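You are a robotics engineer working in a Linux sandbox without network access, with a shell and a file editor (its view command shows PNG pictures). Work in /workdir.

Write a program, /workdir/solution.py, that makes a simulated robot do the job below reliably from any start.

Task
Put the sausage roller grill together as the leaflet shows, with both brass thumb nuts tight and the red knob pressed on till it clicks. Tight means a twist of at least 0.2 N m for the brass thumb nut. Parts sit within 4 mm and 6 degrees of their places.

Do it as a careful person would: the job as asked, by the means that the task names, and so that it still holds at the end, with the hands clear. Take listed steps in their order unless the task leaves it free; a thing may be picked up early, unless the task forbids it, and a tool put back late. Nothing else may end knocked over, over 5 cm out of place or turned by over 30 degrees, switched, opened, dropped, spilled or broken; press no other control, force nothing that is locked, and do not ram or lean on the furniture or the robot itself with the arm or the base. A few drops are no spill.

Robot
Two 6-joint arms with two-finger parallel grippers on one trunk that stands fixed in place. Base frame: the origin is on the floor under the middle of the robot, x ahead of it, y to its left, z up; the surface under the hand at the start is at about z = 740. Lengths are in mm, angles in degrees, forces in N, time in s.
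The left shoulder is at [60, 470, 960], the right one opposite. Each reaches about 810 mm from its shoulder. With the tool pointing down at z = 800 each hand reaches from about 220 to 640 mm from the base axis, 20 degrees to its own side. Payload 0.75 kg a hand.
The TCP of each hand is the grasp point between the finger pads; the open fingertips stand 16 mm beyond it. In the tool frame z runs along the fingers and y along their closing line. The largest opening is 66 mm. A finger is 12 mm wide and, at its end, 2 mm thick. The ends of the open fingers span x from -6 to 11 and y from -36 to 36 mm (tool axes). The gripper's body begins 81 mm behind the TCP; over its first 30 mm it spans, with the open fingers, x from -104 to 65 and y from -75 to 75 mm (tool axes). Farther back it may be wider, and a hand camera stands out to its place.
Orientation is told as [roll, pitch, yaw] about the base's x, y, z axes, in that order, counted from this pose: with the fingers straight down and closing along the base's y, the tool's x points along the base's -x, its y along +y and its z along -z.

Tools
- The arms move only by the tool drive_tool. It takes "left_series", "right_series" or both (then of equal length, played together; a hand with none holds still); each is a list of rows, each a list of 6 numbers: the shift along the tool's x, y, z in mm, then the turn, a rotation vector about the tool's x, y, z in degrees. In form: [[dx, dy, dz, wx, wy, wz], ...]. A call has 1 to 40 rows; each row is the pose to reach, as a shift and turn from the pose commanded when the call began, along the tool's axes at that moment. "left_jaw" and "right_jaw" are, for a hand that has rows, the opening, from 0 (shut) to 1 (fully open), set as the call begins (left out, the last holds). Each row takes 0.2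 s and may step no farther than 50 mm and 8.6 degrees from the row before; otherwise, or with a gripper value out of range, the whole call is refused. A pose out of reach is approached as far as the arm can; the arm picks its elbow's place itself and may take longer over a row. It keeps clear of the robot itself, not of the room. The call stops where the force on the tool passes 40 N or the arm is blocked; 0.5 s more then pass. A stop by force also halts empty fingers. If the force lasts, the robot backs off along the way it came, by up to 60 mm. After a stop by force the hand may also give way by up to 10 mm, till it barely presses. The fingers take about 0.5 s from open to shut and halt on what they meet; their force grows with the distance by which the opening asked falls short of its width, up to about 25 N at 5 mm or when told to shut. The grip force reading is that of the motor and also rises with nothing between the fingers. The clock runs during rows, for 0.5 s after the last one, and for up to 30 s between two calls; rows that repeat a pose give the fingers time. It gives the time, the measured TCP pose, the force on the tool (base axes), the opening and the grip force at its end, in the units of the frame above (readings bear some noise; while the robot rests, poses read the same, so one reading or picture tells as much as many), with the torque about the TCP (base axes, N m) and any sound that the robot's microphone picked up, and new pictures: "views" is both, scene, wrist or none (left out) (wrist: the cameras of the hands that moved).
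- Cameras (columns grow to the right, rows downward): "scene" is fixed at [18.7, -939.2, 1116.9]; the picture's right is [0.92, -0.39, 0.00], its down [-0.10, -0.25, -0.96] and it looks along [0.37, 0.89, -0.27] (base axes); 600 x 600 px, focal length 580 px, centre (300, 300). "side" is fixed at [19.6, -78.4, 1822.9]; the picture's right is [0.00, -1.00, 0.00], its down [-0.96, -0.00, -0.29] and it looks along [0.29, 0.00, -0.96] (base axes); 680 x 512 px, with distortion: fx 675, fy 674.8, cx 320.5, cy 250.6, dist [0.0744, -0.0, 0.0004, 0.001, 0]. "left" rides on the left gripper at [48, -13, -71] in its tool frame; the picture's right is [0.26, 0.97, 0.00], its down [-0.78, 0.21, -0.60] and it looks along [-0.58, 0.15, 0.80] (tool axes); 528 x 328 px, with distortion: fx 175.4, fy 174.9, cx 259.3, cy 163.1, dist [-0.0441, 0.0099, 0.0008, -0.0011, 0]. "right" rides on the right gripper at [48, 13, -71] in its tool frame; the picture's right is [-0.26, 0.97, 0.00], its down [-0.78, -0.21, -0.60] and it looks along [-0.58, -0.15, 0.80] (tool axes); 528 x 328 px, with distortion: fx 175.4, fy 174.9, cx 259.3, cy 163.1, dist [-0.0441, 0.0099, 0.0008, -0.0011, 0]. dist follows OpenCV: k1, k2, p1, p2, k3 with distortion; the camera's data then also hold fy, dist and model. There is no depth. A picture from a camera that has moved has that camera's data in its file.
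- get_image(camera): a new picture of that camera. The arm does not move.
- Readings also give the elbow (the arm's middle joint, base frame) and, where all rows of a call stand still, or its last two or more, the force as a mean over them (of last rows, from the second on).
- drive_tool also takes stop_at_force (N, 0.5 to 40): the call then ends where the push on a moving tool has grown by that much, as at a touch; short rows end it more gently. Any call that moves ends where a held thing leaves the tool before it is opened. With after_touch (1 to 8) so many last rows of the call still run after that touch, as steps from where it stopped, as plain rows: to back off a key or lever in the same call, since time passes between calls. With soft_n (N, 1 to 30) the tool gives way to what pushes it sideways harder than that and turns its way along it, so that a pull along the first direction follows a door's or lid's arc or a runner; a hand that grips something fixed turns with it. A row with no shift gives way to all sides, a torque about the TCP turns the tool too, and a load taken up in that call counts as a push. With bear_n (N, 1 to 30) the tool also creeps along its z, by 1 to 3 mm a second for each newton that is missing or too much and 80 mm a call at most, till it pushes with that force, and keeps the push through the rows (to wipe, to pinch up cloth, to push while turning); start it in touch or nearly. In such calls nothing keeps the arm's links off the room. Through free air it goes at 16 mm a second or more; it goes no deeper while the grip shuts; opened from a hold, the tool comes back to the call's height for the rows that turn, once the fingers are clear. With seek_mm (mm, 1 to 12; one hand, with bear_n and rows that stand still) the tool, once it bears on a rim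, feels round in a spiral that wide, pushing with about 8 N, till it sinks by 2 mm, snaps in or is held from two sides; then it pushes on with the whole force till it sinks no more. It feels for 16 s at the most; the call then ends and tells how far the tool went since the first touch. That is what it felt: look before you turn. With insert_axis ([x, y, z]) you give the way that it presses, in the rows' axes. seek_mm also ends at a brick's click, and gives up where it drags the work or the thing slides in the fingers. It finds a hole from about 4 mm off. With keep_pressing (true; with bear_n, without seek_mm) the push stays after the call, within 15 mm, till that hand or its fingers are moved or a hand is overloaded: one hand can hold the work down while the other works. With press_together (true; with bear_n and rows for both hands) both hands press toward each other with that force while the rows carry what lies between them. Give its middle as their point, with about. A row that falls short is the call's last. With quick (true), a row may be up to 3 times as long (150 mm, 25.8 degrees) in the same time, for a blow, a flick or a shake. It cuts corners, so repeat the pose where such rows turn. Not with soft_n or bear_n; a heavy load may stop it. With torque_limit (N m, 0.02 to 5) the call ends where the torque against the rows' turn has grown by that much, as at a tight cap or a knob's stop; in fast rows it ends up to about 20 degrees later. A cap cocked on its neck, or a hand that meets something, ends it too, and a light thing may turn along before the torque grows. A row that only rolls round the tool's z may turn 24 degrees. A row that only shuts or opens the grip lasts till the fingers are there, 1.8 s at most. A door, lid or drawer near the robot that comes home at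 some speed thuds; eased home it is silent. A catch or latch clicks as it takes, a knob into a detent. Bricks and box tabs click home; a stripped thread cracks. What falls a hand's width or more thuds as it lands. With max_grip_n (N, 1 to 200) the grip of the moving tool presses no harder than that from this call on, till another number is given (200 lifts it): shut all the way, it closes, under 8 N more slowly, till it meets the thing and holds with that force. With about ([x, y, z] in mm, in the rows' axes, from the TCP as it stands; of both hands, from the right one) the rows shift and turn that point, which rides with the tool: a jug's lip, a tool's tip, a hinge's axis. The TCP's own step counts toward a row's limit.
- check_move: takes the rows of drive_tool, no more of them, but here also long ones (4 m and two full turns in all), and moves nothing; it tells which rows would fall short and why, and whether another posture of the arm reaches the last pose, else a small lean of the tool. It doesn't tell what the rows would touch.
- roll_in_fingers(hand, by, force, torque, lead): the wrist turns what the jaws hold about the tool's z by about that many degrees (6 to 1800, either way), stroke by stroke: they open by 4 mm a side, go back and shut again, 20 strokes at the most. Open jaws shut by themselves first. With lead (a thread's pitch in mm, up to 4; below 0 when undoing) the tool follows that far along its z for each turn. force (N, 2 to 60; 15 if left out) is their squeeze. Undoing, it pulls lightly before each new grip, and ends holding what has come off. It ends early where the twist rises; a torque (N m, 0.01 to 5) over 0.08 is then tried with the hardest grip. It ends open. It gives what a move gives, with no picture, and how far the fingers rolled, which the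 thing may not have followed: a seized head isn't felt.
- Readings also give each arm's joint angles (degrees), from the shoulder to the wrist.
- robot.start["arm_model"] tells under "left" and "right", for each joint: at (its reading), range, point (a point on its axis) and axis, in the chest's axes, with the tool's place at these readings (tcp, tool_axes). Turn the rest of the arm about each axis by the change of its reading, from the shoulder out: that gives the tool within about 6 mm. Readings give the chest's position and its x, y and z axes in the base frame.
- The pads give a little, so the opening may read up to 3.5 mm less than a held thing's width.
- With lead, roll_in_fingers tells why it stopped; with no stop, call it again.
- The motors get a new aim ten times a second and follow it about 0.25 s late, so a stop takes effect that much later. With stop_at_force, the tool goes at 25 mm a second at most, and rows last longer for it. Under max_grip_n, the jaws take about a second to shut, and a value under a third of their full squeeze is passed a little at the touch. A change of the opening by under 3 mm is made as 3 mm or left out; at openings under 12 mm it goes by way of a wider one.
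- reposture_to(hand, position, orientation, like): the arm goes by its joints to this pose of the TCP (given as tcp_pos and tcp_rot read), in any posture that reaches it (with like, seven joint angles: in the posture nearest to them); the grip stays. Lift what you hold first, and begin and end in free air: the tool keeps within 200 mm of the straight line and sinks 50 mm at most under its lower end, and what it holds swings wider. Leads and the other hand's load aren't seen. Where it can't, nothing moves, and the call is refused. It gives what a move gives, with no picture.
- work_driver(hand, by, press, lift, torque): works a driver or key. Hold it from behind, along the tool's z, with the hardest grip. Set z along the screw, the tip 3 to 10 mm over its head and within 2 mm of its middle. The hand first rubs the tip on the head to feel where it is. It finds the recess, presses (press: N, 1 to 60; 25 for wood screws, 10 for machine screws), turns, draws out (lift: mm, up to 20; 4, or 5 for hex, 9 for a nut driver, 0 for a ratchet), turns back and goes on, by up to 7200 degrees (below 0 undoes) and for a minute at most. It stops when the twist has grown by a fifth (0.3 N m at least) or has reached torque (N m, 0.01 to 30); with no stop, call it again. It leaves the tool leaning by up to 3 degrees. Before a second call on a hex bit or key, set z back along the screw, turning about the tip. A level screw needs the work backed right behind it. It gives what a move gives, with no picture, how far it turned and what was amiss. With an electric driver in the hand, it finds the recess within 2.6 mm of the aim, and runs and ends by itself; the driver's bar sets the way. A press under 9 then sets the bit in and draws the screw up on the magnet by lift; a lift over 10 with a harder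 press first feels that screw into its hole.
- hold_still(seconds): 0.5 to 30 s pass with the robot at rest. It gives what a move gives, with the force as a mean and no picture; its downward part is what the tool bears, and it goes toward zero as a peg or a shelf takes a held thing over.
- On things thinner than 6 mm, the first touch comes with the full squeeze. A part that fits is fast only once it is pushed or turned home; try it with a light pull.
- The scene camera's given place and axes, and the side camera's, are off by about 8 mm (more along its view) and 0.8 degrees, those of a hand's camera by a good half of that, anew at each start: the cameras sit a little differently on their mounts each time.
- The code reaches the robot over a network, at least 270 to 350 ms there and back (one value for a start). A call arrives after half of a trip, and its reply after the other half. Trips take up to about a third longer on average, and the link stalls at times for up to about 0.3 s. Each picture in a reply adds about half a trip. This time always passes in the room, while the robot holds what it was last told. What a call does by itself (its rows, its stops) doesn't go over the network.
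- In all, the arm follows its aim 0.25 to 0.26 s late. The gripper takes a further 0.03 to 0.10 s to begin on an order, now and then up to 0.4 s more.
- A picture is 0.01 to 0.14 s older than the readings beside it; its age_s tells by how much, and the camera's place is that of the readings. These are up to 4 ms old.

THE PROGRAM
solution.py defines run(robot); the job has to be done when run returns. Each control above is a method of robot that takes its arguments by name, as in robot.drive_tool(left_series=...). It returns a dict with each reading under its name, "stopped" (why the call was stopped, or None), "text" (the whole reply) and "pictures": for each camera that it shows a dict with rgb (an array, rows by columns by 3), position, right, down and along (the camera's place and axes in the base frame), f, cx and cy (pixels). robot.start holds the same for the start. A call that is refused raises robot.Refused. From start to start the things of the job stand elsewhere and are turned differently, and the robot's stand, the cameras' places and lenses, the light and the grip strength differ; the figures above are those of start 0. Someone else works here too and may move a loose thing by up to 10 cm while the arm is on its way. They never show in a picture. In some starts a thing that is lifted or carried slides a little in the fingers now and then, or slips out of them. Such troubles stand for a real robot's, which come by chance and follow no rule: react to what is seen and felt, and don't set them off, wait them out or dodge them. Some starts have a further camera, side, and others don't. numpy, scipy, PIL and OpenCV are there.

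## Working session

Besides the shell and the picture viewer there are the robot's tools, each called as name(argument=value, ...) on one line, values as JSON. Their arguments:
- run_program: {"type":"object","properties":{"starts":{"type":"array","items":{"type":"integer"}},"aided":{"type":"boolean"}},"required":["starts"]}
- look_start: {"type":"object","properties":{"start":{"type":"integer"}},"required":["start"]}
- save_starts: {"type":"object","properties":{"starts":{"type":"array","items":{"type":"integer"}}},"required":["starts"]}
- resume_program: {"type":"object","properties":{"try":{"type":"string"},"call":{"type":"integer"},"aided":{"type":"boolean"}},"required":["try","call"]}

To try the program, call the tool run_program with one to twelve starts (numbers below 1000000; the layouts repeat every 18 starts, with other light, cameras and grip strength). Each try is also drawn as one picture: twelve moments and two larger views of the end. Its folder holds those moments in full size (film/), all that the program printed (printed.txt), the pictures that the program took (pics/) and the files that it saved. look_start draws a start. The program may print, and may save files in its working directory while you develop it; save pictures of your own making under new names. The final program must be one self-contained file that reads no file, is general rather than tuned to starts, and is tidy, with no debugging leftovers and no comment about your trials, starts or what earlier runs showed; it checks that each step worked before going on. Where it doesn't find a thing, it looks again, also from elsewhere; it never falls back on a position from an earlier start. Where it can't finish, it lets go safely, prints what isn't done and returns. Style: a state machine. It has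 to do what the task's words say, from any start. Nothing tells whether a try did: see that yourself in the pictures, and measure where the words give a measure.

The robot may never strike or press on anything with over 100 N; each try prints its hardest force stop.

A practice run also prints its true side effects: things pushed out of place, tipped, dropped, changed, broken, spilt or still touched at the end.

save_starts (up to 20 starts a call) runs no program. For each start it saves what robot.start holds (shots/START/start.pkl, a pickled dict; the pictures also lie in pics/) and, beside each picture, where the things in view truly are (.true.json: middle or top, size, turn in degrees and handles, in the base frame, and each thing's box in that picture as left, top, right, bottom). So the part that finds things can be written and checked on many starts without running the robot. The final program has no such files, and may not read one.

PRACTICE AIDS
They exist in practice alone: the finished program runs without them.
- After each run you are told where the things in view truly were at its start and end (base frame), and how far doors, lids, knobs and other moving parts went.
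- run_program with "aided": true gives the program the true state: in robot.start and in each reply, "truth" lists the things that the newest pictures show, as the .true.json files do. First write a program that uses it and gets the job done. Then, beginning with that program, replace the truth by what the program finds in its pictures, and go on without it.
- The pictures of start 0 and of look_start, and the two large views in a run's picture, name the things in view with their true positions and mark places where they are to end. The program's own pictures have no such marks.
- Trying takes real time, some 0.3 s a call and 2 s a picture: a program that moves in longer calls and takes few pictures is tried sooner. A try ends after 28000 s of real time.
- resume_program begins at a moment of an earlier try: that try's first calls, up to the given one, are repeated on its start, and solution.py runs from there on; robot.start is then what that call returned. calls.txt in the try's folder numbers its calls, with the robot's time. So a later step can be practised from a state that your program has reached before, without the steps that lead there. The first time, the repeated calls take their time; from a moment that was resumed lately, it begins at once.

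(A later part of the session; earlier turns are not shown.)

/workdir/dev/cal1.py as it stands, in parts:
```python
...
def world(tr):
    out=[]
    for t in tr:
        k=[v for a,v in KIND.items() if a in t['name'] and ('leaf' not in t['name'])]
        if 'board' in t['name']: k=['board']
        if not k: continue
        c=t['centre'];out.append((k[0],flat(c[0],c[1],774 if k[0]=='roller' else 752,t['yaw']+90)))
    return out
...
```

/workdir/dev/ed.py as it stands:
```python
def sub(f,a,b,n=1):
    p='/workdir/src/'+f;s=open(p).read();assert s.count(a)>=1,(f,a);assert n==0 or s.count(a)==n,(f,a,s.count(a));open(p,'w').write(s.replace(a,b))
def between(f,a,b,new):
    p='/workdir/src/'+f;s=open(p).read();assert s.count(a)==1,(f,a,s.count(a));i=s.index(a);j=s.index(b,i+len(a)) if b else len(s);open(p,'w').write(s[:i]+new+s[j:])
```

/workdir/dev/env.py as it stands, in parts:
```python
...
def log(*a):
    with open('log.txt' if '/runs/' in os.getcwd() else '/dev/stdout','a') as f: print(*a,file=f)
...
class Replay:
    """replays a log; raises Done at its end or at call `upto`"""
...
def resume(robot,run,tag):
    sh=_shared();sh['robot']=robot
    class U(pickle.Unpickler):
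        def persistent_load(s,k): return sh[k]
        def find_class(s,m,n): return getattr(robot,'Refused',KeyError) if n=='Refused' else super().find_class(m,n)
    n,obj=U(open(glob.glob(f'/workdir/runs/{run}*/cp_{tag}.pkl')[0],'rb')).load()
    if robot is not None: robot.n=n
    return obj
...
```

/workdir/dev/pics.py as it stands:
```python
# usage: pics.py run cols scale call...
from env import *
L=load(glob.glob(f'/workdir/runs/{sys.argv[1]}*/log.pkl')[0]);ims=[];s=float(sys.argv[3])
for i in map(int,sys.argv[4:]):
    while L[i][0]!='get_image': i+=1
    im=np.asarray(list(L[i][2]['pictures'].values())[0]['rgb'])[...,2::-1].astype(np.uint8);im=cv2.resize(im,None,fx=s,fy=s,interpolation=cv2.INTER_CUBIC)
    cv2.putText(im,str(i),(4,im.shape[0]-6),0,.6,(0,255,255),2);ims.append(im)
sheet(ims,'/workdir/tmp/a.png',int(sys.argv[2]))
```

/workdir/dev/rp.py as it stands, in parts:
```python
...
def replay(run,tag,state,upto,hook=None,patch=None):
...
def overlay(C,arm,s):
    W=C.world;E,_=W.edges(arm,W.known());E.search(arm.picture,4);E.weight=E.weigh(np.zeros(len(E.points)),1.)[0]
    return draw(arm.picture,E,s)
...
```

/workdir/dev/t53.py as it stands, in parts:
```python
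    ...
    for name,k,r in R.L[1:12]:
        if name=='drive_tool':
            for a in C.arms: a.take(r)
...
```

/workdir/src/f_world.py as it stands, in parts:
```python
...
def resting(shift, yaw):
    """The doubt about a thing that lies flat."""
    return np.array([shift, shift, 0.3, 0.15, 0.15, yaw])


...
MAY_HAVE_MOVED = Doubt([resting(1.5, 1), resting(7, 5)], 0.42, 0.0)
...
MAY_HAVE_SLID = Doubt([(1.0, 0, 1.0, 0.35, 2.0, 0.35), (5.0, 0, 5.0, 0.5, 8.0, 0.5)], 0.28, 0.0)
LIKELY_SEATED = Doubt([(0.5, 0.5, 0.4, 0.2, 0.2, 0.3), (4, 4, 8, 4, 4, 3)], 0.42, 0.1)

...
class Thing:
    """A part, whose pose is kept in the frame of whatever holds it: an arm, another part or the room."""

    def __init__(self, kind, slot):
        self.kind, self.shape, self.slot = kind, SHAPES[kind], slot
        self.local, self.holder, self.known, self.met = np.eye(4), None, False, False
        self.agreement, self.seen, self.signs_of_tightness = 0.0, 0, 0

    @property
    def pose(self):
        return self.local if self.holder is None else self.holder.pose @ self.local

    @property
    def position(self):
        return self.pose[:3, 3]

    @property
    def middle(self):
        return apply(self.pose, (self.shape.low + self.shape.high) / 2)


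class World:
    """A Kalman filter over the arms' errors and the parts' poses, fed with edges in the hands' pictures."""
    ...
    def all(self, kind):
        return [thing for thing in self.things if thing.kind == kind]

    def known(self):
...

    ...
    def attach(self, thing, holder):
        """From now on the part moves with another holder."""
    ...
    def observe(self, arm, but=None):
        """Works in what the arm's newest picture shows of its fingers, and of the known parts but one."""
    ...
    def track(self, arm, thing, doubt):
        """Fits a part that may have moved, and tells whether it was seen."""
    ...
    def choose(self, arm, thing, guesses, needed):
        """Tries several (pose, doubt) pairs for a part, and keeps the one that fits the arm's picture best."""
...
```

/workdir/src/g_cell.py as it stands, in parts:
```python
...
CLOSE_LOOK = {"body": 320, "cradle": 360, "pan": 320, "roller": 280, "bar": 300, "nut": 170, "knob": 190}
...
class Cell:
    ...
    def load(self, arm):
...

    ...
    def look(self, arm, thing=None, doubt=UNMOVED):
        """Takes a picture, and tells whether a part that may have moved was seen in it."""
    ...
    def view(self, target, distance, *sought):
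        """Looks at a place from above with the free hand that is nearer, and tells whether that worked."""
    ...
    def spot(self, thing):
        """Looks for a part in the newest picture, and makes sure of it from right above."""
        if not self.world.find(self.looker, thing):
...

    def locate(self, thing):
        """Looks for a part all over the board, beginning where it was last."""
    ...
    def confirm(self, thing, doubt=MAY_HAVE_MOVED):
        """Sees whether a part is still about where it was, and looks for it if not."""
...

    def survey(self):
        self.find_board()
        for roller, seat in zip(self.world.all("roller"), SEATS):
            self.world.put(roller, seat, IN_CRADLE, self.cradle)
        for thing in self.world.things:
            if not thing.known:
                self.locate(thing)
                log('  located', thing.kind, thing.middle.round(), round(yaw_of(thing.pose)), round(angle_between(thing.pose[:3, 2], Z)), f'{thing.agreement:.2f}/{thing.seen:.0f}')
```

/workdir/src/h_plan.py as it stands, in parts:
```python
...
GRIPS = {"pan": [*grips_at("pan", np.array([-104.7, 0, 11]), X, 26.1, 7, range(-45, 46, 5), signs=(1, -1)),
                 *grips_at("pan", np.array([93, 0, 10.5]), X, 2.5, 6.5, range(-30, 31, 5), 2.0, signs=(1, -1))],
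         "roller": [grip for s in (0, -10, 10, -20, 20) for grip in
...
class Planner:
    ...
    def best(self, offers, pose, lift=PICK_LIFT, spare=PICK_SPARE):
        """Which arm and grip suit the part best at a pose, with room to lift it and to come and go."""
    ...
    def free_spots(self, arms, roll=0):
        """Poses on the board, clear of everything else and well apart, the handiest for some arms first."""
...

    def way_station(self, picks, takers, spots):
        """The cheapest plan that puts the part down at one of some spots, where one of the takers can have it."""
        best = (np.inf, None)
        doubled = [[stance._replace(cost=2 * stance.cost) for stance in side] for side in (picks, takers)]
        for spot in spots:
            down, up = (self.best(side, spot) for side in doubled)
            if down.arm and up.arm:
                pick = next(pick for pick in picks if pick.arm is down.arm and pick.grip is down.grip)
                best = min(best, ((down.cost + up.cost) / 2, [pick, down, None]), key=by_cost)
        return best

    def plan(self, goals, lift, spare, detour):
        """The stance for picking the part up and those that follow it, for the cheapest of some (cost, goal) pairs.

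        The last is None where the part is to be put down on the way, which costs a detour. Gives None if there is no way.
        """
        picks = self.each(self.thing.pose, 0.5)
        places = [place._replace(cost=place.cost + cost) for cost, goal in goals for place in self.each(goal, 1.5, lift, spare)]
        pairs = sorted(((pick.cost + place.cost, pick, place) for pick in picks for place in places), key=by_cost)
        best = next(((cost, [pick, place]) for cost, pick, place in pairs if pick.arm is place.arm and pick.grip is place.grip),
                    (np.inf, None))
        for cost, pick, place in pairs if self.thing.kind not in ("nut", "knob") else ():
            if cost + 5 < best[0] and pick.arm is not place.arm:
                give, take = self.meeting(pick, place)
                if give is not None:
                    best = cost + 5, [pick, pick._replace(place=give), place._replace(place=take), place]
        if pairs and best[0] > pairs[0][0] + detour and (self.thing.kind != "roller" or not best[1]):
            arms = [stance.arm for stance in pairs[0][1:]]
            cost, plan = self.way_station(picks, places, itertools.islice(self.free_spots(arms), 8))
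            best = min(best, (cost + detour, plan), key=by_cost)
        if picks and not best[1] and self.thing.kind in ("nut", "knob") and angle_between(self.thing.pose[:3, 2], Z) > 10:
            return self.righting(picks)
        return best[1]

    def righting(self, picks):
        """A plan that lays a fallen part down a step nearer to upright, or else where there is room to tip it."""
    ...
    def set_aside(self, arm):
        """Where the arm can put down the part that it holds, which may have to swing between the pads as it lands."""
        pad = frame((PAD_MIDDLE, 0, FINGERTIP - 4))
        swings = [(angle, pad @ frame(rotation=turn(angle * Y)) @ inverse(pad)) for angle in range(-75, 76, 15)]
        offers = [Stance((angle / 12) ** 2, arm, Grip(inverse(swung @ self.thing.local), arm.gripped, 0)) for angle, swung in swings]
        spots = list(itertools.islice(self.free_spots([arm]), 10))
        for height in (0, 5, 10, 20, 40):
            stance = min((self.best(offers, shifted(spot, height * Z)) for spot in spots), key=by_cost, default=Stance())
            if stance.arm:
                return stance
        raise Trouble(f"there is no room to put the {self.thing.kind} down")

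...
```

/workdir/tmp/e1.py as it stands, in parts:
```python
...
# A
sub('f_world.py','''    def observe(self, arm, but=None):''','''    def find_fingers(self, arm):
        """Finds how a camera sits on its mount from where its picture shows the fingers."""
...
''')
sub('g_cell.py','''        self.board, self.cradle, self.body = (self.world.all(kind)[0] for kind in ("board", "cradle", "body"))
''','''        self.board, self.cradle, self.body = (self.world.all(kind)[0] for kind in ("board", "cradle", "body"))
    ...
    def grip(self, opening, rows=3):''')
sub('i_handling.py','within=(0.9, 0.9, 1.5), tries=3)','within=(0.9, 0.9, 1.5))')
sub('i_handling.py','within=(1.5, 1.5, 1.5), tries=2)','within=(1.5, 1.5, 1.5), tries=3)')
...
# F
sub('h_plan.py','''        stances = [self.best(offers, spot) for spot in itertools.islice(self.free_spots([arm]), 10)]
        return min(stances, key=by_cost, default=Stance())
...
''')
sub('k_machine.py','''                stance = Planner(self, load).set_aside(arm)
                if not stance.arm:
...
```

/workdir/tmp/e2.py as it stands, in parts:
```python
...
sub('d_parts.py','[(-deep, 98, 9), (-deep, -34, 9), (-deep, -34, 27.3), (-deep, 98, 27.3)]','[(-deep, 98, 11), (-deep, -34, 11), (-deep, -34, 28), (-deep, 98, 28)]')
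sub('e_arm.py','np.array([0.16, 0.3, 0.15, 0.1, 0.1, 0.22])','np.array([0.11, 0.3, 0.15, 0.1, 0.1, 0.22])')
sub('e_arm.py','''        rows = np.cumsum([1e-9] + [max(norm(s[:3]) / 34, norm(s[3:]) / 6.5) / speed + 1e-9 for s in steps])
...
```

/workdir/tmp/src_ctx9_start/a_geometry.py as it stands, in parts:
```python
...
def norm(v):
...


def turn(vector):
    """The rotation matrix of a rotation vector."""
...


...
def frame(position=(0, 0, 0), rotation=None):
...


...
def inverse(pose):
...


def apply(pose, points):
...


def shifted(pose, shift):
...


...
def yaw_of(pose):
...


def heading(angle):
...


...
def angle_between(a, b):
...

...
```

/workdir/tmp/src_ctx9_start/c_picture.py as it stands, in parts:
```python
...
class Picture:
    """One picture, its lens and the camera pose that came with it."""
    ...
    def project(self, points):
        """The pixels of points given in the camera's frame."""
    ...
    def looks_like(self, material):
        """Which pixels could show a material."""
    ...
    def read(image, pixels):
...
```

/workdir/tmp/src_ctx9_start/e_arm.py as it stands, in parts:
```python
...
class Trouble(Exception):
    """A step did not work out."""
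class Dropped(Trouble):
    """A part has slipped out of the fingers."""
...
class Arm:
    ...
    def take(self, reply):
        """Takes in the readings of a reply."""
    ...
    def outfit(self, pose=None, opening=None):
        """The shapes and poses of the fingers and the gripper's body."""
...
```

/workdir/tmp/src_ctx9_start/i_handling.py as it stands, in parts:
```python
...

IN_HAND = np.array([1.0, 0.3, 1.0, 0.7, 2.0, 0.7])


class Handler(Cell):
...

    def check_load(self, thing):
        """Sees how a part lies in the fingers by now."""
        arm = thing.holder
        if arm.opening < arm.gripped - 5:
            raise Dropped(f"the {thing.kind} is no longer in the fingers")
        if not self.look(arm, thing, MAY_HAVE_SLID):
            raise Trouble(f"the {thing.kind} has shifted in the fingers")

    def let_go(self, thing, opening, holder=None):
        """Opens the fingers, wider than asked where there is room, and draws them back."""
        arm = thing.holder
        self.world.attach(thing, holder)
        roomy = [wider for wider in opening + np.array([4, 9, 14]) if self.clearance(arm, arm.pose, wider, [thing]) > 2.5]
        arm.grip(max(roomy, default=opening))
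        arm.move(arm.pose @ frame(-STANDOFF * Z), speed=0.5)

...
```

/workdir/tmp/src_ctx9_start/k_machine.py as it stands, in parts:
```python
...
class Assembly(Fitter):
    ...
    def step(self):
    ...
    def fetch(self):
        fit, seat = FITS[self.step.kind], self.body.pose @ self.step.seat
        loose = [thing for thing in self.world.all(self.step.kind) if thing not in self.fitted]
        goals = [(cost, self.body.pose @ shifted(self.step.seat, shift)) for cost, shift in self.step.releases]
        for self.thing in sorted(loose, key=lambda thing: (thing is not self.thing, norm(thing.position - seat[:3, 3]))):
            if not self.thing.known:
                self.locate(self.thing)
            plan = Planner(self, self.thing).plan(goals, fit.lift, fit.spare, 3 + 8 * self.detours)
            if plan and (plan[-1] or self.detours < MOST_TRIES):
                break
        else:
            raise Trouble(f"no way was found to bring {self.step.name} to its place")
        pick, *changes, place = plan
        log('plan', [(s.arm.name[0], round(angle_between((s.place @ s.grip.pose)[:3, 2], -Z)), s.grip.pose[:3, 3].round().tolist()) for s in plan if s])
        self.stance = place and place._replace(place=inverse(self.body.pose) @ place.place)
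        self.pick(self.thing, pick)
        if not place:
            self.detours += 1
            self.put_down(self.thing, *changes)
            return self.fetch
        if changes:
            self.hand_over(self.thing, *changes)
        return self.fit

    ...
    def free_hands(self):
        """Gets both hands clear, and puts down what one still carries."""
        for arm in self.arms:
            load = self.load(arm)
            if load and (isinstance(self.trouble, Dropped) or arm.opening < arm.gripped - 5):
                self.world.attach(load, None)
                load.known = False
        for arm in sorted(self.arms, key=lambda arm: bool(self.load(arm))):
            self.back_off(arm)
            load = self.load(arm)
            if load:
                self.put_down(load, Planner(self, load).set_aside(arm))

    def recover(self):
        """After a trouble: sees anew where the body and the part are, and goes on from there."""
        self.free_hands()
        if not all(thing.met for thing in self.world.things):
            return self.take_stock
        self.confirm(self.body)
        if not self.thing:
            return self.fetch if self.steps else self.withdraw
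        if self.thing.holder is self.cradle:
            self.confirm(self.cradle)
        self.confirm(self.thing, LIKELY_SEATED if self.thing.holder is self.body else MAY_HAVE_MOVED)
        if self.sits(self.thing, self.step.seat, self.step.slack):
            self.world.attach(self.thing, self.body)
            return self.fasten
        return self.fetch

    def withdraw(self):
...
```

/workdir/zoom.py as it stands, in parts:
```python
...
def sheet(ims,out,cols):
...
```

```bash
cd /workdir; grep -v "settle\|ODD\|stroke\|  at \|tighten\|track nut 0" runs/037_start80/log.txt | cut -c1-150 | head -120; grep VIEW runs/037_start80/log.txt
```

```text
== fetch nut 2 799.5 call 360
plan [('l', 50, [10.0, 0.0, -1.0]), ('l', 40, [10.0, 0.0, -1.0])]
      track nut 1 0.22/33 None [0. 0. 0. 0. 0. 0.]
TROUBLE in fetch: the nut has been moved
checkpoint trouble363 call 363
== recover nut 2 823.9 call 363
      track body 0 0.72/118 112.2 [ 0.5  0.2  0.  -0.   0.  -0.1]
      track body 1 0.73/118 111.7 [ 0.5  0.2  0.  -0.  -0.  -0. ]
      track nut 1 0.79/36 14.0 [-0.5 -0.  -0.  -0.  -0.   0. ]
== fetch nut 2 843.0 call 372
plan [('l', 40, [-12.0, 0.0, 2.0]), ('l', 50, [-12.0, 0.0, 2.0])]
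      track nut 1 0.49/39 3.6 [-0.8 -1.4 -0.  -0.   0.  -0. ]
  gripped nut 25.8 [ 0.7 -0.9 -1.5 -0.3  0.2 -0.6]
      track nut 1 0.71/50 15.0 [ 0.5  0.1 -2.3 -0.2  3.9 -0.1]
      track nut 1 0.72/54 17.3 [ 0.5  0.  -1.1 -0.1 -1.1 -0.1]
      track nut 1 0.09/34 None [0. 0. 0. 0. 0. 0.]
    spotted nut [386. 195. 765.] 0.56/16
== fetch nut 2 912.4 call 398
plan [('l', 1, [8.0, 0.0, 12.0]), ('l', 0, [8.0, 0.0, 12.0])]
      track nut 1 0.56/35 5.4 [-0.1  1.6  0.  -0.1  0.   2.4]
  gripped nut 25.6 [-0.9 -0.2 -0.3  0.2 -0.3  0.1]
      track nut 1 0.53/53 6.9 [-1.   0.   0.9 -0.   1.3 -0. ]
      track nut 1 0.66/52 13.3 [-0.6  0.1  1.1  0.   1.1  0. ]
      track nut 1 0.61/37 7.2 [ 0.4  5.2  0.  -0.   0.  -0.3]
== fetch nut 2 953.8 call 414
plan [('l', 50, [7.0, 0.0, 19.0]), ('l', 40, [7.0, 0.0, 19.0])]
      track nut 1 0.65/40 9.5 [ 3.6  0.3  0.2  0.   0.  -0.6]
  gripped nut 25.6 [-0.9 -0.7 -0.5 -0.   0.1 -0.3]
      track nut 1 0.61/54 11.2 [ 0.2  0.  -0.4  0.   0.3  0. ]
== fit nut 2 969.1 call 423
      track nut 1 0.81/54 21.9 [0.5 0.  0.2 0.  0.6 0. ]
      track nut 1 0.80/54 21.8 [0.2 0.  0.3 0.  1.  0. ]
      track body 0 0.49/58 104.1 [-0.1 -0.1 -0.  -0.   0.   0. ]
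      track body 1 0.48/59 105.2 [-0.2 -0.1 -0.  -0.   0.   0.2]
  steer [[0.8, -0.6, 0.4]] 0.49/58
      track nut 1 0.80/54 21.8 [0.1 0.  0.2 0.  0.8 0. ]
      track body 0 0.48/51 104.9 [ 0. -0.  0.  0.  0.  0.]
      track body 1 0.48/50 105.9 [ 0.1 -0.1 -0.   0.   0.   0.1]
  steer [[-0.1, 0.2, -1.5]] 0.48/51
      track nut 1 0.83/54 23.0 [-0.1  0.  -0.1  0.   0.5  0. ]
  lowered [[-0.4, -0.3, -6.4]] [ 1.3 -3.7  1.7]
      track nut 1 0.79/43 16.2 [ 1.  -0.6 -3.2  0.2 -0.8 -0. ]
  released True [[-0.0, -0.3, -0.8]]
checkpoint nut2in call 435
== fasten nut 2 993.0 call 435
      track nut 1 0.73/40 13.0 [-0.9  1.  -3.1 -0.7 -0.6 -0. ]
stopped: stopped in row 32 (left hand): the torque grew by the amount asked; the commanded pose is now the measured one
      track nut 1 0.59/41 7.5 [-0.3 -1.  -0.1 -1.1  0.9  0. ]
== check nut 2 1202.0 call 503
  checked [ 0.1 -0.2  0.1]
== choose [] 1202.0 call 503
== withdraw [] 1202.0 call 503
== report [] 1207.5 call 504
checkpoint preknob call 504
VIEW 506 [ 325. -516.  763.] [-0.  0.  1.]
VIEW 508 [ 325. -516.  763.] [-0.  0.  1.]
VIEW 510 [ 325. -516.  763.] [-0.  0.  1.]
TIP 90 [('r', 45), ('r', 45)]
      track knob 0 0.77/50 18.3 [ 0.5 -0.   0.  -0.   0.  -0. ]
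      track knob 1 0.77/50 18.3 [ 0.6  0.   0.  -0.   0.  -0. ]
      track knob 0 0.67/60 15.9 [ 0.1 -0.   0.  -0.   0.  -0. ]
  gripped knob 34.8 [ 0.2  0.3 -0.3 -0.1  0.1 -0.1]
      track knob 0 0.70/60 17.4 [ 0.5 -0.1  0.1 -0.   1.6 -0. ]
      track knob 1 0.69/61 17.6 [ 1.  -0.   0.4 -0.   3.7 -0. ]
      track knob 0 0.77/61 22.0 [-0.6  0.   0.2  0.1 -0.4  0.1]
      track knob 1 0.77/61 22.6 [-0.8 -0.   0.3  0.1 -0.7  0.1]
      track knob 0 0.78/49 9.8 [-5.   2.8  0.4 -0.  -0.  -0.5]
      track knob 1 0.78/50 16.7 [-7.   3.8  0.3 -0.  -0.  -0.8]
VIEW 526 [ 441. -504.  769.] [-0.01 -1.    0.  ]
VIEW 528 [ 441. -504.  769.] [-0.01 -1.    0.  ]
VIEW 530 [ 441. -505.  769.] [-0.01 -1.    0.  ]
checkpoint side call 530
TIP 180 [('r', 45), ('r', 45)]
      track knob 0 0.69/49 6.9 [-0.  -4.7  0.7 -0.   0.  -0.3]
      track knob 1 0.71/47 13.3 [-0.2 -7.2  0.3  0.  -0.  -0.1]
      track knob 0 0.60/61 10.5 [ 0.3  1.   0.3 -0.   0.  -0.2]
  gripped knob 34.8 [ 0.2  0.1  0.5 -0.   0.2 -0.2]
      track knob 0 0.50/61 5.1 [-0.3 -0.1 -1.1  0.1  0.2  0.1]
      track knob 1 0.49/61 5.3 [-0.2 -0.1 -1.4  0.   0.6  0. ]
      track knob 0 0.79/60 21.8 [ 0.5  0.1 -0.4  0.1  2.5  0.1]
      track knob 1 0.82/59 24.7 [ 0.4  0.  -0.5  0.1  4.7  0.1]
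      track knob 0 0.69/51 14.0 [ 0.5  0.6  0.2  0.  -0.   0. ]
      track knob 1 0.69/51 14.4 [ 0.7  0.8  0.2  0.  -0.   0. ]
VIEW 546 [ 437. -497.  762.] [ 0. -0. -1.]
VIEW 548 [ 436. -497.  762.] [ 0. -0. -1.]
VIEW 550 [ 436. -497.  762.] [ 0. -0. -1.]
checkpoint over call 550
== choose the knob 1300.1 call 550
checkpoint theknob call 550
== fetch the knob 1300.1 call 550
plan [('r', 45, [-9.0, 0.0, 6.0]), ('r', 45, [-9.0, 0.0, 6.0])]
      track knob 0 0.69/53 13.8 [ 1.   1.   0.3  0.  -0.   0. ]
      track knob 1 0.71/52 15.3 [ 1.3  1.1  0.2  0.  -0.   0. ]
      track knob 0 0.61/61 9.7 [-0.6 -0.5  0.3  0.  -0.   0. ]
  gripped knob 34.8 [ 0.3  0.8  0.4 -0.  -0.2  0.1]
      track knob 0 0.81/60 22.8 [-0.   0.1 -1.4  0.1  2.4  0.1]
      track knob 1 0.82/59 24.6 [-0.   0.1 -1.7  0.1  4.   0.1]
      track knob 0 0.75/60 21.1 [-0.   0.  -0.2  0.1  0.1  0.1]
      track knob 1 0.75/60 21.2 [-0.   0.  -0.3  0.2  0.3  0.1]
      track knob 0 0.07/50 None [0. 0. 0. 0. 0. 0.]
      track knob 1 0.82/49 17.0 [10.4  0.2  0.2  0.  -0.  -5.1]
== fetch the knob 1361.8 call 566
plan [('r', 60, [6.0, 0.0, 23.0]), ('r', 30, [6.0, 0.0, 23.0])]
      track knob 0 0.73/48 14.3 [-0.4 -2.   0.4  0.  -0.  -0.2]
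      track knob 1 0.74/49 16.0 [-0.9 -3.8  0.3  0.  -0.  -0.8]
      track knob 0 0.54/47 5.9 [ 0.1 -0.4  0.1  0.  -0.  -0.2]
  gripped knob 34.0 [-0.3  0.1 -0.5  0.6 -0.  -0.3]
      track knob 0 0.44/48 1.7 [-0.4  0.   0.8  0.  -0.   0. ]
      track knob 1 0.46/48 2.6 [-0.9 -0.   1.3 -0.1 -0.4 -0. ]
== fit the knob 1392.5 call 577
      track knob 0 0.69/48 11.7 [ 0.9 -0.   0.9 -0.1 -1.4 -0. ]
      track knob 1 0.71/48 14.5 [ 1.  -0.   1.3 -0.2 -1.  -0.1]
      track knob 0 0.64/48 11.6 [-0.  -0.   0.3 -0.1  0.  -0.1]
      track knob 1 0.65/48 11.7 [ 0.1 -0.   0.6 -0.2  0.7 -0.1]
  steer [[0.2, -0.5, -0.0]] 0.77/93
      track knob 0 0.62/48 10.3 [-0.  -0.   0.3 -0.1  0.1 -0.1]
      track knob 1 0.62/48 10.5 [ 0.1 -0.   0.6 -0.2  0.8 -0.1]
  lowered [[0.2, -0.1, -9.5]] [-2.4 -0.9  1.6]
      track knob 0 0.78/48 17.4 [-0.3 -0.2 -1.   0.3 -0.1  0. ]
      track knob 1 0.85/49 21.3 [-1.6 -0.3 -2.8  0.3  2.1  0. ]
VIEW 506 [ 325. -516.  763.] [-0.  0.  1.]
VIEW 508 [ 325. -516.  763.] [-0.  0.  1.]
VIEW 510 [ 325. -516.  763.] [-0.  0.  1.]
VIEW 526 [ 441. -504.  769.] [-0.01 -1.    0.  ]
VIEW 528 [ 441. -504.  769.] [-0.01 -1.    0.  ]
VIEW 530 [ 441. -505.  769.] [-0.01 -1.    0.  ]
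VIEW 546 [ 437. -497.  762.] [ 0. -0. -1.]
VIEW 548 [ 436. -497.  762.] [ 0. -0. -1.]
VIEW 550 [ 436. -497.  762.] [ 0. -0. -1.]
```

```bash
cd /workdir/dev; export OMP_NUM_THREADS=1 OPENBLAS_NUM_THREADS=1; cat > t54.py <<'E'
from env import *
L=load('/workdir/runs/037_start80/log.pkl');ims=[]
for c in (506,508,510,526,528,530,546,548,550):
    e=L[c-360];p=Picture(list(e[2]['pictures'].values())[0]);m=p.looks_like(RED).astype(np.uint8)
    n,lab,st,cen=cv2.connectedComponentsWithStats(m);k=1+st[1:,4].argmax();x,y=cen[k].astype(int)
    im=np.pad(np.clip(p.rgb,0,255).astype(np.uint8)[...,::-1],((40,40),(40,40),(0,0)))[y:y+80,x:x+80]
    ims.append(cv2.resize(im,None,fx=4,fy=4,interpolation=cv2.INTER_CUBIC))
sheet(ims,'/workdir/tmp/a.png',3)
E
python t54.py
```

```text
(no output)
```

View /workdir/tmp/a.png

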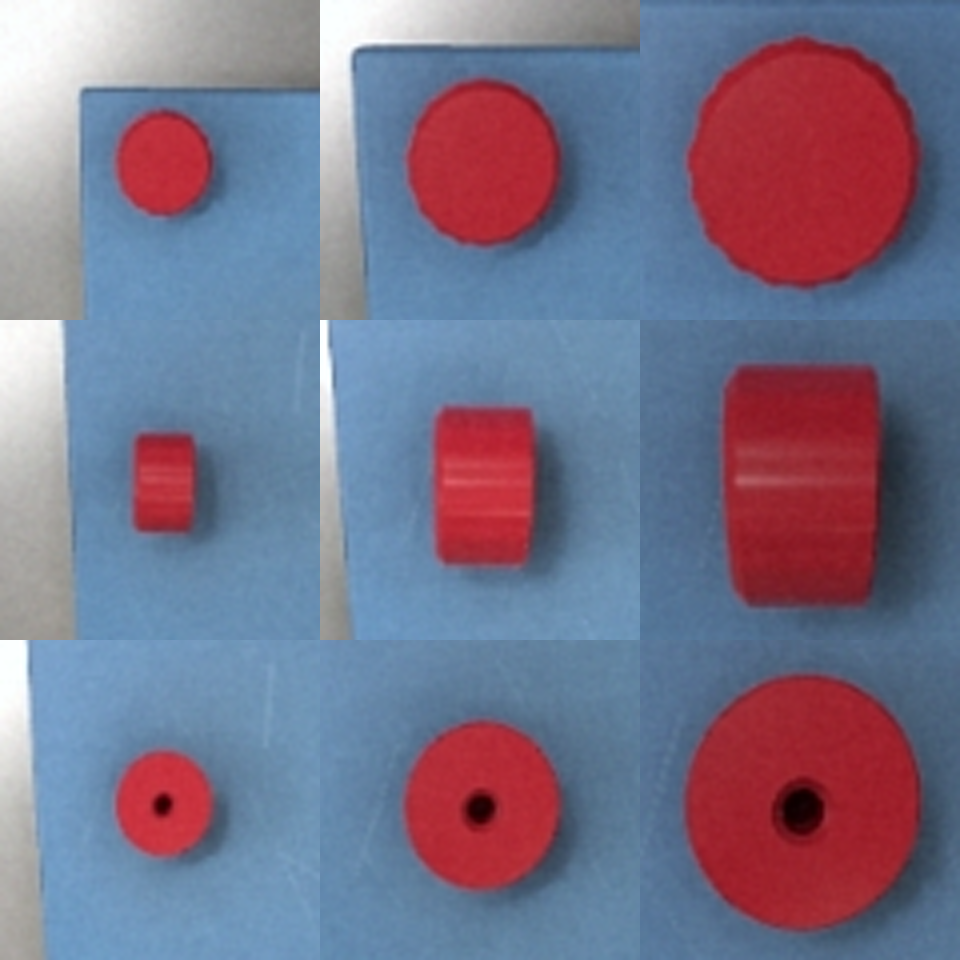

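```bash
cd /workdir/dev; python - <<'E'
from ed import *
f='h_plan.py'
sub(f,'X, 2.5, 6.5, range','X, 2.5, 7.5, range')
sub(f,'''        if picks and not best[1] and self.thing.kind in ("nut", "knob") and angle_between(self.thing.pose[:3, 2], Z) > 10:
            return self.righting(picks)
''','''        fallen = picks and angle_between(self.thing.pose[:3, 2], Z) > 10
        if fallen and (self.thing.kind == "knob" or self.thing.kind == "nut" and not best[1]):
            return self.righting(picks) or best[1]
''')
sub(f,'''        spots = list(itertools.islice(self.free_spots([arm]), 10))
        for height in (0, 5, 10, 20, 40):
            stance''','''        free = list(itertools.islice(self.free_spots([arm]), 10))
        for spots, height in [(self.cradle_spots(), 0), *itertools.product([free], (0, 5, 10, 20, 40))]:
            stance''')
sub(f,'''    def way_station(self''','''    def cradle_spots(self):
        """The empty seats of the cradle, where a roller cannot run away."""
        others = [other.position for other in self.cell.world.all("roller") if other is not self.thing]
        spots = [self.cell.cradle.pose @ seat for seat in SEATS if self.thing.kind == "roller"]
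        return [spot for spot in spots if all(norm(spot[:3, 3] - other) > 40 for other in others)]

    def way_station(self''')
f='f_world.py'
sub(f,'''LIKELY_SEATED = ''','''MAY_HAVE_SAGGED = MAY_HAVE_SLID._replace(steps=[*MAY_HAVE_SLID.steps, (4.0, 0, 12.0, 7.0, 6.0, 0.5)])
LIKELY_SEATED = ''')
sub('i_handling.py','''        if not self.look(arm, thing, MAY_HAVE_SLID):
            raise Trouble(f"the {thing.kind} has shifted''','''        if not self.look(arm, thing, MAY_HAVE_SLID if arm.gripped > 6 else MAY_HAVE_SAGGED):
            raise Trouble(f"the {thing.kind} has shifted''')
sub('g_cell.py','''    def survey(self):''','''    def tell_ends(self, knob):
        """Sees which end of a standing knob is up: only the lower one has a bore, which is dark."""
        self.confirm(knob)
        if abs(knob.pose[2, 2]) > 0.9:
            picture, top = self.looker.picture, knob.middle + KNOB_HEIGHT / 2 * Z
            rings = np.array([top + radius * heading(angle) for radius in (1, 10) for angle in range(0, 360, 45)])
            pixels = picture.project(apply(inverse(self.looker.camera), rings))
            middle, around = picture.read(picture.rgb, pixels.reshape(2, -1, 2))[..., 0]
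            log('  ends', middle.round(), around.round(), knob.pose[2, 2].round())
            if (middle.min() < 0.55 * np.median(around)) == (knob.pose[2, 2] > 0):
                knob.local = knob.local @ frame(KNOB_HEIGHT * Z, turn(180 * X))

    def survey(self):''')
f='k_machine.py'
sub(f,'''                self.locate(self.thing)
            plan =''','''                self.locate(self.thing)
            if self.thing.kind == "knob":
                self.tell_ends(self.thing)
            plan =''')
sub(f,'''    def recover(self):''','''    def look_at_seat(self, thing):
        """Sees whether a part that was lost over its place has dropped into it."""
        place = shifted(self.step.seat, self.step.releases[0][1])
        places = [self.body.pose @ shifted(place, -back * X) for back in np.arange(0, self.step.slack[0] + 5, 10)]
        if norm((thing.pose - places[0])[:2, 3]) < 100 and self.view(places[0][:3, 3], CLOSE_LOOK[thing.kind]):
            self.world.choose(self.looker, thing, [(place, resting(3, 1)) for place in places], 0.56)

    def recover(self):''')
sub(f,'''        if self.thing.holder is self.cradle:
''','''        if not self.thing.known:
            self.look_at_seat(self.thing)
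        if self.thing.holder is self.cradle:
''')
E
cat > t55.py <<'E'
from env import *
import env,rp
env.log=lambda *a:print(*a) if 'track pan' in str(a[0]) or 'TROUB' in str(a[0]) or 'steer' in str(a[0]) else None
ims=[]
def hook(C,arm,i):
    if i>=54: im=rp.overlay(C,arm,1.2);ims.append(im);print('call',i)
rp.replay('035_start82','thepan','fetch',61,hook)
# the pan in the bay
R=Replay('035_start82');A=resume(R,'035_start82','trouble64');W=A.world;pan=W.all('pan')[0];W.attach(pan,None);pan.known=False
def at(A,R,c):
    for name,k,r in R.L[R.n+1:c+1]:
        if name=='drive_tool':
            for a in A.arms: a.take(r)
    arm=getattr(A,k['camera']);arm.picture=Picture(r['pictures'][arm.name]);A.looker=arm;A.world.observe(arm);return arm
arm=at(A,R,69);A.view=lambda *a:True;A.look_at_seat(pan);print(pan.known,pan.agreement,pan.seen,(inverse(A.body.pose)@pan.pose)[:3,3])
ims.append(rp.overlay(A,arm,1.2));sheet(ims,'/workdir/tmp/a.png',2)
E
export OMP_NUM_THREADS=1 OPENBLAS_NUM_THREADS=1; python t55.py | tail -22
```

```text
      track pan 0 0.53/178 21.4 [ 0.1 -0.  -0.4  0.4 -0.2  0.2]
      track pan 1 0.51/172 18.9 [-1.2 -0.1 -1.7  0.1  2.1 -0.1]
      track pan 0 0.61/186 29.6 [-4.2 -0.1  0.5  0.   0.3  0.1]
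      track pan 1 0.58/186 31.3 [-8.3 -0.1  0.2  0.   0.   0. ]
      track pan 0 0.80/182 68.8 [-1.3  0.   0.5 -0.  -0.2  0.1]
      track pan 1 0.80/184 69.1 [-1.4  0.   0.6 -0.  -0.2  0.1]
      track pan 0 0.72/157 41.7 [ 0.7  0.1 -0.  -0.   0.1 -0. ]
      track pan 0 0.66/104 21.6 [-1.4 -0.1  1.5 -1.3  0.   0.2]
      track pan 1 0.55/106 13.0 [-1.6 -0.1  1.5 -1.4  3.1 -0.2]
      track pan 2 0.59/103 18.3 [-2.5 -0.2 -0.7 -2.8  2.8  0.1]
call 54
      track pan 0 0.29/61 -11.8 [-0.1 -0.1  0.6 -0.5  2.5 -0.3]
      track pan 1 0.40/66 -2.6 [-2.4 -0.1  2.4 -0.5  4.8 -0.3]
      track pan 2 0.38/67 -2.5 [-2.6 -0.1  2.1 -1.   3.9 -0.2]
call 56
      track pan 0 0.19/65 None [0. 0. 0. 0. 0. 0.]
      track pan 1 0.25/65 None [0. 0. 0. 0. 0. 0.]
      track pan 2 0.35/59 -4.3 [-1.3 -0.  -9.1  2.5  3.3 -0.2]
call 61
  steer [[-0.4, 0.3, 10.4], [-0.6, -1.0, 2.4], [0.9, -1.3, 11.3], [1.0, 0.0, 19.3]] 0.71/86
end 62 drive_tool
True 0.7563580517684516 48.5 [-31.46  33.45  45.97]
```

View /workdir/tmp/a.png

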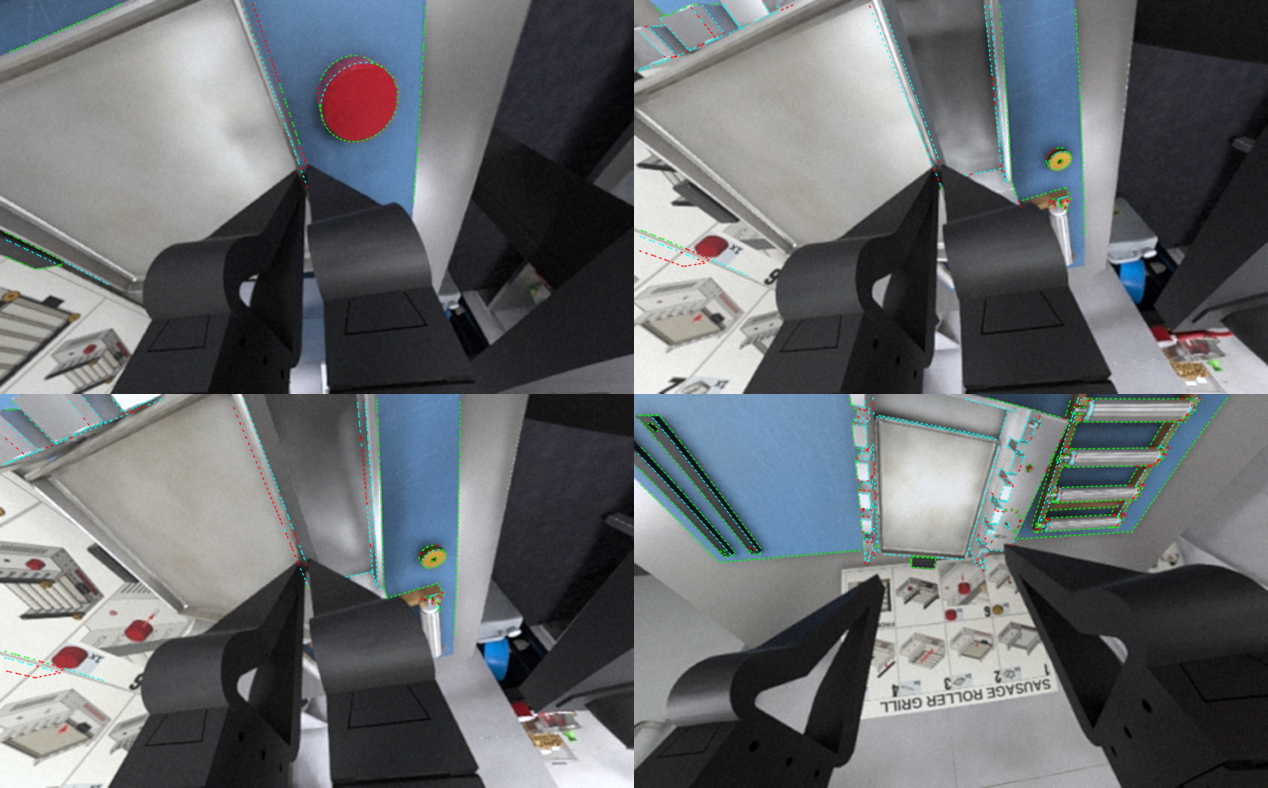

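```bash
cd /workdir/dev; python - <<'E'
from ed import *
sub('f_world.py','''MAY_HAVE_SAGGED = MAY_HAVE_SLID._replace(steps=[*MAY_HAVE_SLID.steps, (4.0, 0, 12.0, 7.0, 6.0, 0.5)])
''','')
between('i_handling.py','    def check_load','    def let_go','''    def check_load(self, thing):
        """Sees how a part lies in the fingers by now. The pan may sag where it is held by its wall, which does no harm."""
        arm = thing.holder
        if arm.lost_hold:
            raise Dropped(f"the {thing.kind} is no longer in the fingers")
        if arm.gripped < THIN:
            self.look(arm, thing, MAY_HAVE_SLID._replace(needed=0.48))
        elif not self.look(arm, thing, MAY_HAVE_SLID):
            raise Trouble(f"the {thing.kind} has shifted in the fingers")

''')
sub('i_handling.py','''IN_HAND = np.array([1.0, 0.3, 1.0, 0.7, 2.0, 0.7])
''','''IN_HAND, THIN = np.array([1.0, 0.3, 1.0, 0.7, 2.0, 0.7]), 6.0
''')
sub('k_machine.py','arm.opening < arm.gripped - 5','arm.lost_hold')
sub('e_arm.py','''    @property
    def camera(self):''','''    @property
    def lost_hold(self):
        return self.opening < max(self.gripped - 5, self.gripped / 3)

    @property
    def camera(self):''')
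E
cat > t56.py <<'E'
# seat search on empty seats, and bore check
from env import *
import env,rp
env.log=lambda *a:None
def pic(A,R,c):
    for name,k,r in R.L[R.n+1:c+1]:
        if name=='drive_tool':
            for a in A.arms: a.take(r)
    arm=getattr(A,k['camera']);arm.picture=Picture(r['pictures'][arm.name]);A.looker=arm;A.world.observe(arm);return arm
for f in sorted(glob.glob('/workdir/runs/03[135]*/cp_trouble*.pkl')):
    run=f.split('/')[-2];tag=f.split('cp_')[1][:-4]
    if run=='035_start80' and int(tag[7:])>370 or run=='035_start76' and int(tag[7:])>100: continue
    try: R=Replay(run);A=resume(R,run,tag)
    except Exception as e: continue
    if not A.steps or not A.thing or A.thing.holder is A.body: continue
    # first picture after the trouble that looks at the body from above
    W=A.world
    if isinstance(A.thing.holder,Arm): W.attach(A.thing,None)
    A.thing.known=False;found=None;off=R.L[0][2]['t']>0
    if off: continue
    for c in range(R.n+1,min(R.n+30,len(R.L))):
        name,k,r=R.L[c]
        if name=='get_image':
            p=Picture(r['pictures'][k['camera']]);loc=apply(inverse(p.given),A.body.middle)
            if abs(loc[0])<60 and 200<loc[2]<400: found=c;break
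    if not found: continue
    arm=pic(A,R,found);W.track(arm,A.body,MAY_HAVE_MOVED);A.view=lambda *a:True;out=[]
    for step in A.steps[:1]+[s for s in A.steps[1:] if s.kind==A.step.kind][:1]:
        A.steps[0]=step;t=A.thing;t.local=A.body.pose@step.seat;t.holder=None;ag=[]
        om=World.match
        def m(s,*a,**k):
            r=om(s,*a,**k);ag.append(round(float(t.agreement),2));return r
        World.match=m;A.look_at_seat(t);World.match=om;out.append((step.name,t.known,max(ag),t.seen));t.known=False
    print(run,tag,found,out)
E
export OMP_NUM_THREADS=1 OPENBLAS_NUM_THREADS=1; python t56.py; cat > t57.py <<'E'
from env import *
import env
for tag,c in (('preknob',506),('preknob',508),('over',550)):
    R=Replay('037_start80');A=resume(R,'037_start80',tag)
    for name,k,r in R.L[R.n+1-360:c+1-360] or [R.L[c-360]]:
        if name=='drive_tool':
            for a in A.arms: a.take(r)
    arm=getattr(A,k['camera']);arm.picture=Picture(r['pictures'][arm.name]);A.looker=arm;A.world.observe(arm)
    (kn,)=A.world.all('knob');A.confirm=lambda *a:None
    for i in range(2):
        A.tell_ends(kn);print(tag,kn.pose[2,2].round(2),kn.middle.round());kn.local=kn.local @ frame(KNOB_HEIGHT * Z, turn(180 * X))
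E
python t57.py
```

```text
031_start21 trouble44 50 [('the pan', False, 0.83, np.float64(60.75))]
031_start36 trouble467 474 [('nut 2', False, 0.13, np.float64(7.75))]
033_start50 trouble154 161 [('roller 1', False, 0.41, np.float64(61.5)), ('roller 2', False, 0.06, np.float64(61.5))]
033_start50 trouble388 394 [('bar 2', False, 0.44, np.float64(0.0))]
033_start50 trouble717 728 [('the knob', False, 0.0, np.float64(36.75))]
033_start50 trouble81 87 [('roller 1', False, 0.41, np.float64(118.0)), ('roller 2', False, 0.05, np.float64(118.0))]
033_start63 trouble106 113 [('roller 2', False, 0.31, np.float64(144.0)), ('roller 3', False, 0.08, np.float64(144.0))]
033_start63 trouble218 231 [('roller 5', False, 0.35, np.float64(57.5))]
033_start63 trouble256 263 [('bar 1', False, 0.37, np.float64(0.0)), ('bar 2', False, 0.18, np.float64(0.0))]
033_start64 trouble670 676 [('nut 2', False, 0.01, np.float64(41.25))]
035_start72 trouble269 274 [('bar 2', False, 0.23, np.float64(198.25))]
035_start72 trouble622 628 [('the knob', False, 0.0, np.float64(0.0))]
035_start75 trouble109 116 [('roller 2', False, 0.43, np.float64(142.0)), ('roller 3', False, 0.18, np.float64(142.0))]
035_start75 trouble47 52 [('the pan', True, 0.61, np.float64(26.0))]
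035_start76 trouble74 85 [('roller 1', False, 0.42, np.float64(67.5)), ('roller 2', False, 0.13, np.float64(67.5))]
035_start76 trouble94 99 [('roller 1', False, 0.46, np.float64(90.5)), ('roller 2', False, 0.12, np.float64(90.5))]
035_start80 trouble265 270 [('nut 1', False, 0.0, np.float64(54.25)), ('nut 2', False, 0.09, np.float64(54.25))]
035_start80 trouble360 366 [('nut 2', False, 0.07, np.float64(0.0))]
035_start80 trouble368 374 [('nut 2', False, 0.11, np.float64(36.75))]
035_start82 trouble123 130 [('the pan', True, 0.78, np.float64(45.5))]
035_start82 trouble185 192 [('the pan', True, 0.77, np.float64(47.25))]
035_start82 trouble247 254 [('the pan', True, 0.77, np.float64(46.5))]
035_start82 trouble309 316 [('the pan', True, 0.77, np.float64(47.25))]
035_start82 trouble371 378 [('the pan', True, 0.79, np.float64(45.5))]
035_start82 trouble61 69 [('the pan', True, 0.77, np.float64(47.5))]
035_start82 trouble64 69 [('the pan', True, 0.77, np.float64(47.5))]
035_start84 trouble58 65 [('roller 1', False, 0.41, np.float64(140.0)), ('roller 2', False, 0.25, np.float64(140.0))]
035_start86 trouble262 267 [('bar 1', False, 0.18, np.float64(208.0)), ('bar 2', False, 0.12, np.float64(208.0))]
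035_start86 trouble271 277 [('bar 1', False, 0.18, np.float64(110.0)), ('bar 2', False, 0.29, np.float64(110.0))]
035_start86 trouble639 649 [('the knob', False, 0.0, np.float64(33.75))]
035_start88 trouble465 470 [('nut 2', False, 0.11, np.float64(50.0))]
035_start88 trouble482 488 [('nut 2', False, 0.08, np.float64(51.0))]
035_start88 trouble483 488 [('nut 2', False, 0.08, np.float64(51.0))]
035_start89 trouble187 192 [('roller 5', False, 0.38, np.float64(124.75))]
preknob 1.0 [ 325. -516.  763.]
preknob 1.0 [ 325. -516.  763.]
preknob 1.0 [ 325. -516.  763.]
preknob 1.0 [ 325. -516.  763.]
over -1.0 [ 436. -497.  762.]
over -1.0 [ 436. -497.  762.]
.0
  ends [178. 177. 177. 176. 177. 176. 178. 179.] [178. 174. 178. 179. 176. 178. 179. 176.] 1.0
  ends [178. 177. 177. 176. 177. 176. 178. 179.] [178. 174. 178. 179. 176. 178. 179. 176.] -1.0
  ends [32. 33. 29. 24. 23. 20. 20. 25.] [159. 161. 156. 159. 158. 160. 155. 160.] -1.0
  ends [32. 33. 29. 24. 23. 20. 20. 25.] [159. 161. 156. 159. 158. 160. 155. 160.] 1.0
```

```bash
cd /workdir/dev; python - <<'E'
from ed import *
f='k_machine.py'
between(f,'    def look_at_seat','    def recover','''    def found_at_seat(self, thing):
        """Whether a part that is nowhere on the board has dropped into its place."""
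        place = shifted(self.step.seat, self.step.releases[0][1])
        places = [self.body.pose @ shifted(place, -back * X) for back in np.arange(0, self.step.slack[0] + 5, 10)]
        return (self.view(places[0][:3, 3], CLOSE_LOOK[thing.kind])
                and self.world.choose(self.looker, thing, [(place, resting(3, 1)) for place in places], 0.62))

''')
sub(f,'''        if not self.thing.known:
            self.look_at_seat(self.thing)
''','')
sub(f,'''        self.confirm(self.thing, LIKELY_SEATED if self.thing.holder is self.body else MAY_HAVE_MOVED)
''','''        try:
            self.confirm(self.thing, LIKELY_SEATED if self.thing.holder is self.body else MAY_HAVE_MOVED)
        except Trouble:
            if not self.found_at_seat(self.thing):
                raise
''')
E
cd ..; for r in 033_start63 035_start75 035_start84; do grep -B12 -m1 "did not get to the roller" runs/$r/log.txt | grep -v "ODD" | cut -c1-150; done
```

```text
  checked [0.5 0.  0.1]
== choose roller 2 184.7 call 100
checkpoint roller2 call 100
== fetch roller 2 184.7 call 100
plan [('l', 20, [0.0, -6.0, 9.0]), ('l', 36, [0.0, -6.0, 9.0])]
      track roller 0 0.61/120 24.9 [ 0.5 -0.4 -0.1 -0.  -0.  -0. ]
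      track roller 1 0.63/120 27.2 [ 0.4 -0.8 -0.1 -0.  -0.  -0.1]
      track roller 0 0.58/144 25.3 [-0.1 -0.3 -0.1 -0.1 -0.  -0.1]
      settle [ 6.  -1.7  8.5 -0.8 -0.7 -1.2] [-0.7  2.  14.7] blocked
TROUBLE in fetch: the fingers did not get to the roller
== choose roller 2 208.1 call 103
checkpoint roller2 call 103
== fetch roller 2 208.1 call 103
plan [('l', 20, [0.0, -6.0, 9.0]), ('l', 35, [0.0, -6.0, 9.0])]
      track roller 0 0.66/120 31.3 [-0.  -0.2 -0.1 -0.  -0.   0.1]
      track roller 1 0.68/120 33.0 [-0.  -0.4 -0.1 -0.  -0.   0.1]
      track roller 0 0.55/142 21.7 [ 0.  -0.3 -0.1 -0.  -0.  -0. ]
      settle [ 3.4  0.5  5.7 -0.4  0.2 -0.5] [-5.4  4.4  9.9] 
      settle [ 4.5  0.2  5.  -0.6  0.  -0.9] [-6.2  7.7 16.3] blocked
TROUBLE in fetch: the fingers did not get to the roller
== check the pan 108.0 call 52
  checked [-1.4  1.3  0.1]
== choose roller 1 108.0 call 52
checkpoint roller1 call 52
== fetch roller 1 108.0 call 52
plan [('l', 20, [0.0, -6.0, 9.0]), ('l', 28, [0.0, -6.0, 9.0])]
      track roller 0 0.66/123 31.8 [ 0.1  0.1 -0.1 -0.  -0.   0. ]
      track roller 1 0.66/123 31.5 [ 0.1  0.1 -0.1 -0.  -0.   0. ]
      track roller 0 0.65/140 34.8 [-0.  -0.2 -0.1 -0.  -0.  -0.1]
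      settle [ 5.4 -1.1  5.3 -0.8 -0.6 -0.4] [ 2.5 -0.4 12. ] blocked
TROUBLE in fetch: the fingers did not get to the roller
```

```bash
cd /workdir/dev; cat > t58.py <<'E'
from env import *
class R: pass
for run,tag in (('033_start63','trouble106'),('035_start75','trouble109'),('035_start84','trouble58')):
    r=R();r.Refused=KeyError;A=resume(r,run,tag);arm=A.left
    for t in A.world.known():
        if t.kind in('board',) or t is A.thing: continue
        pts=apply(inverse(arm.pose)@t.pose,t.shape.skin)
        for name,(sh,po) in zip(('f-','f+','hand'),arm.outfit(np.eye(4))):
            loc=apply(inverse(po),pts)
            d=np.min([(loc@pl[:,:3].T+pl[:,3]).max(1) for pl,*_ in sh.solids],axis=0)
            if d.min()<16:
                i=np.argsort(d)[:40:8];print(run,t.kind,name,d[i].round(1),pts[i].round().tolist())
    print(arm.joints.round(),arm.opening,A.body.pose[:3,3].round(),round(yaw_of(A.body.pose)),arm.pose[:3,3].round())
E
export OMP_NUM_THREADS=1 OPENBLAS_NUM_THREADS=1; python t58.py; ls ../runs/035_start84/film; python pics.py 035_start84 2 1.5 55 57
```

```text
033_start63 body hand [ 8.6  9.2  9.7 10.2 10.6] [[-113.0, 32.0, -112.0], [-113.0, -5.0, -113.0], [-114.0, -9.0, -112.0], [-114.0, 2.0, -110.0], [-115.0, -35.0, -111.0]]
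[-32.  60. -33.  20.  73.  53.] 39.0 [523.  -7. 752.] 0 [518. 261. 791.]
035_start75 body hand [ 9.5 10.  10.5 11.  11.3] [[-113.0, 33.0, -116.0], [-114.0, 24.0, -115.0], [-115.0, 35.0, -113.0], [-115.0, 2.0, -114.0], [-115.0, -21.0, -114.0]]
[-39.  58. -28.  16.  73.  44.] 39.2 [467. -62. 752.] -1 [467. 207. 788.]
035_start84 cradle f+ [13.3 16.5 17.6 18.2 19.4] [[-10.0, 14.0, 29.0], [-1.0, 14.0, 32.0], [-11.0, 14.0, 34.0], [4.0, 30.0, 34.0], [-7.0, 30.0, 35.0]]
035_start84 body hand [ 8.1  9.7  9.8 10.4 10.9] [[-112.0, 38.0, -130.0], [-114.0, 38.0, -131.0], [-114.0, -12.0, -116.0], [-114.0, 35.0, -126.0], [-115.0, -15.0, -113.0]]
035_start84 roller f+ [12.9 14.2 14.8 15.6 16.1] [[-19.0, 42.0, 2.0], [-11.0, 40.0, 8.0], [-5.0, 42.0, 6.0], [-22.0, 48.0, -5.0], [-24.0, 42.0, 1.0]]
[-39.  57. -28.  16.  73.  48.] 38.9 [413. -62. 752.] 1 [464. 207. 788.]
00_0s.png
01_41s.png
02_72s.png
03_122s.png
04_174s.png
05_257s.png
06_321s.png
07_452s.png
08_623s.png
09_831s.png
10_930s.png
11_1088s.png
```

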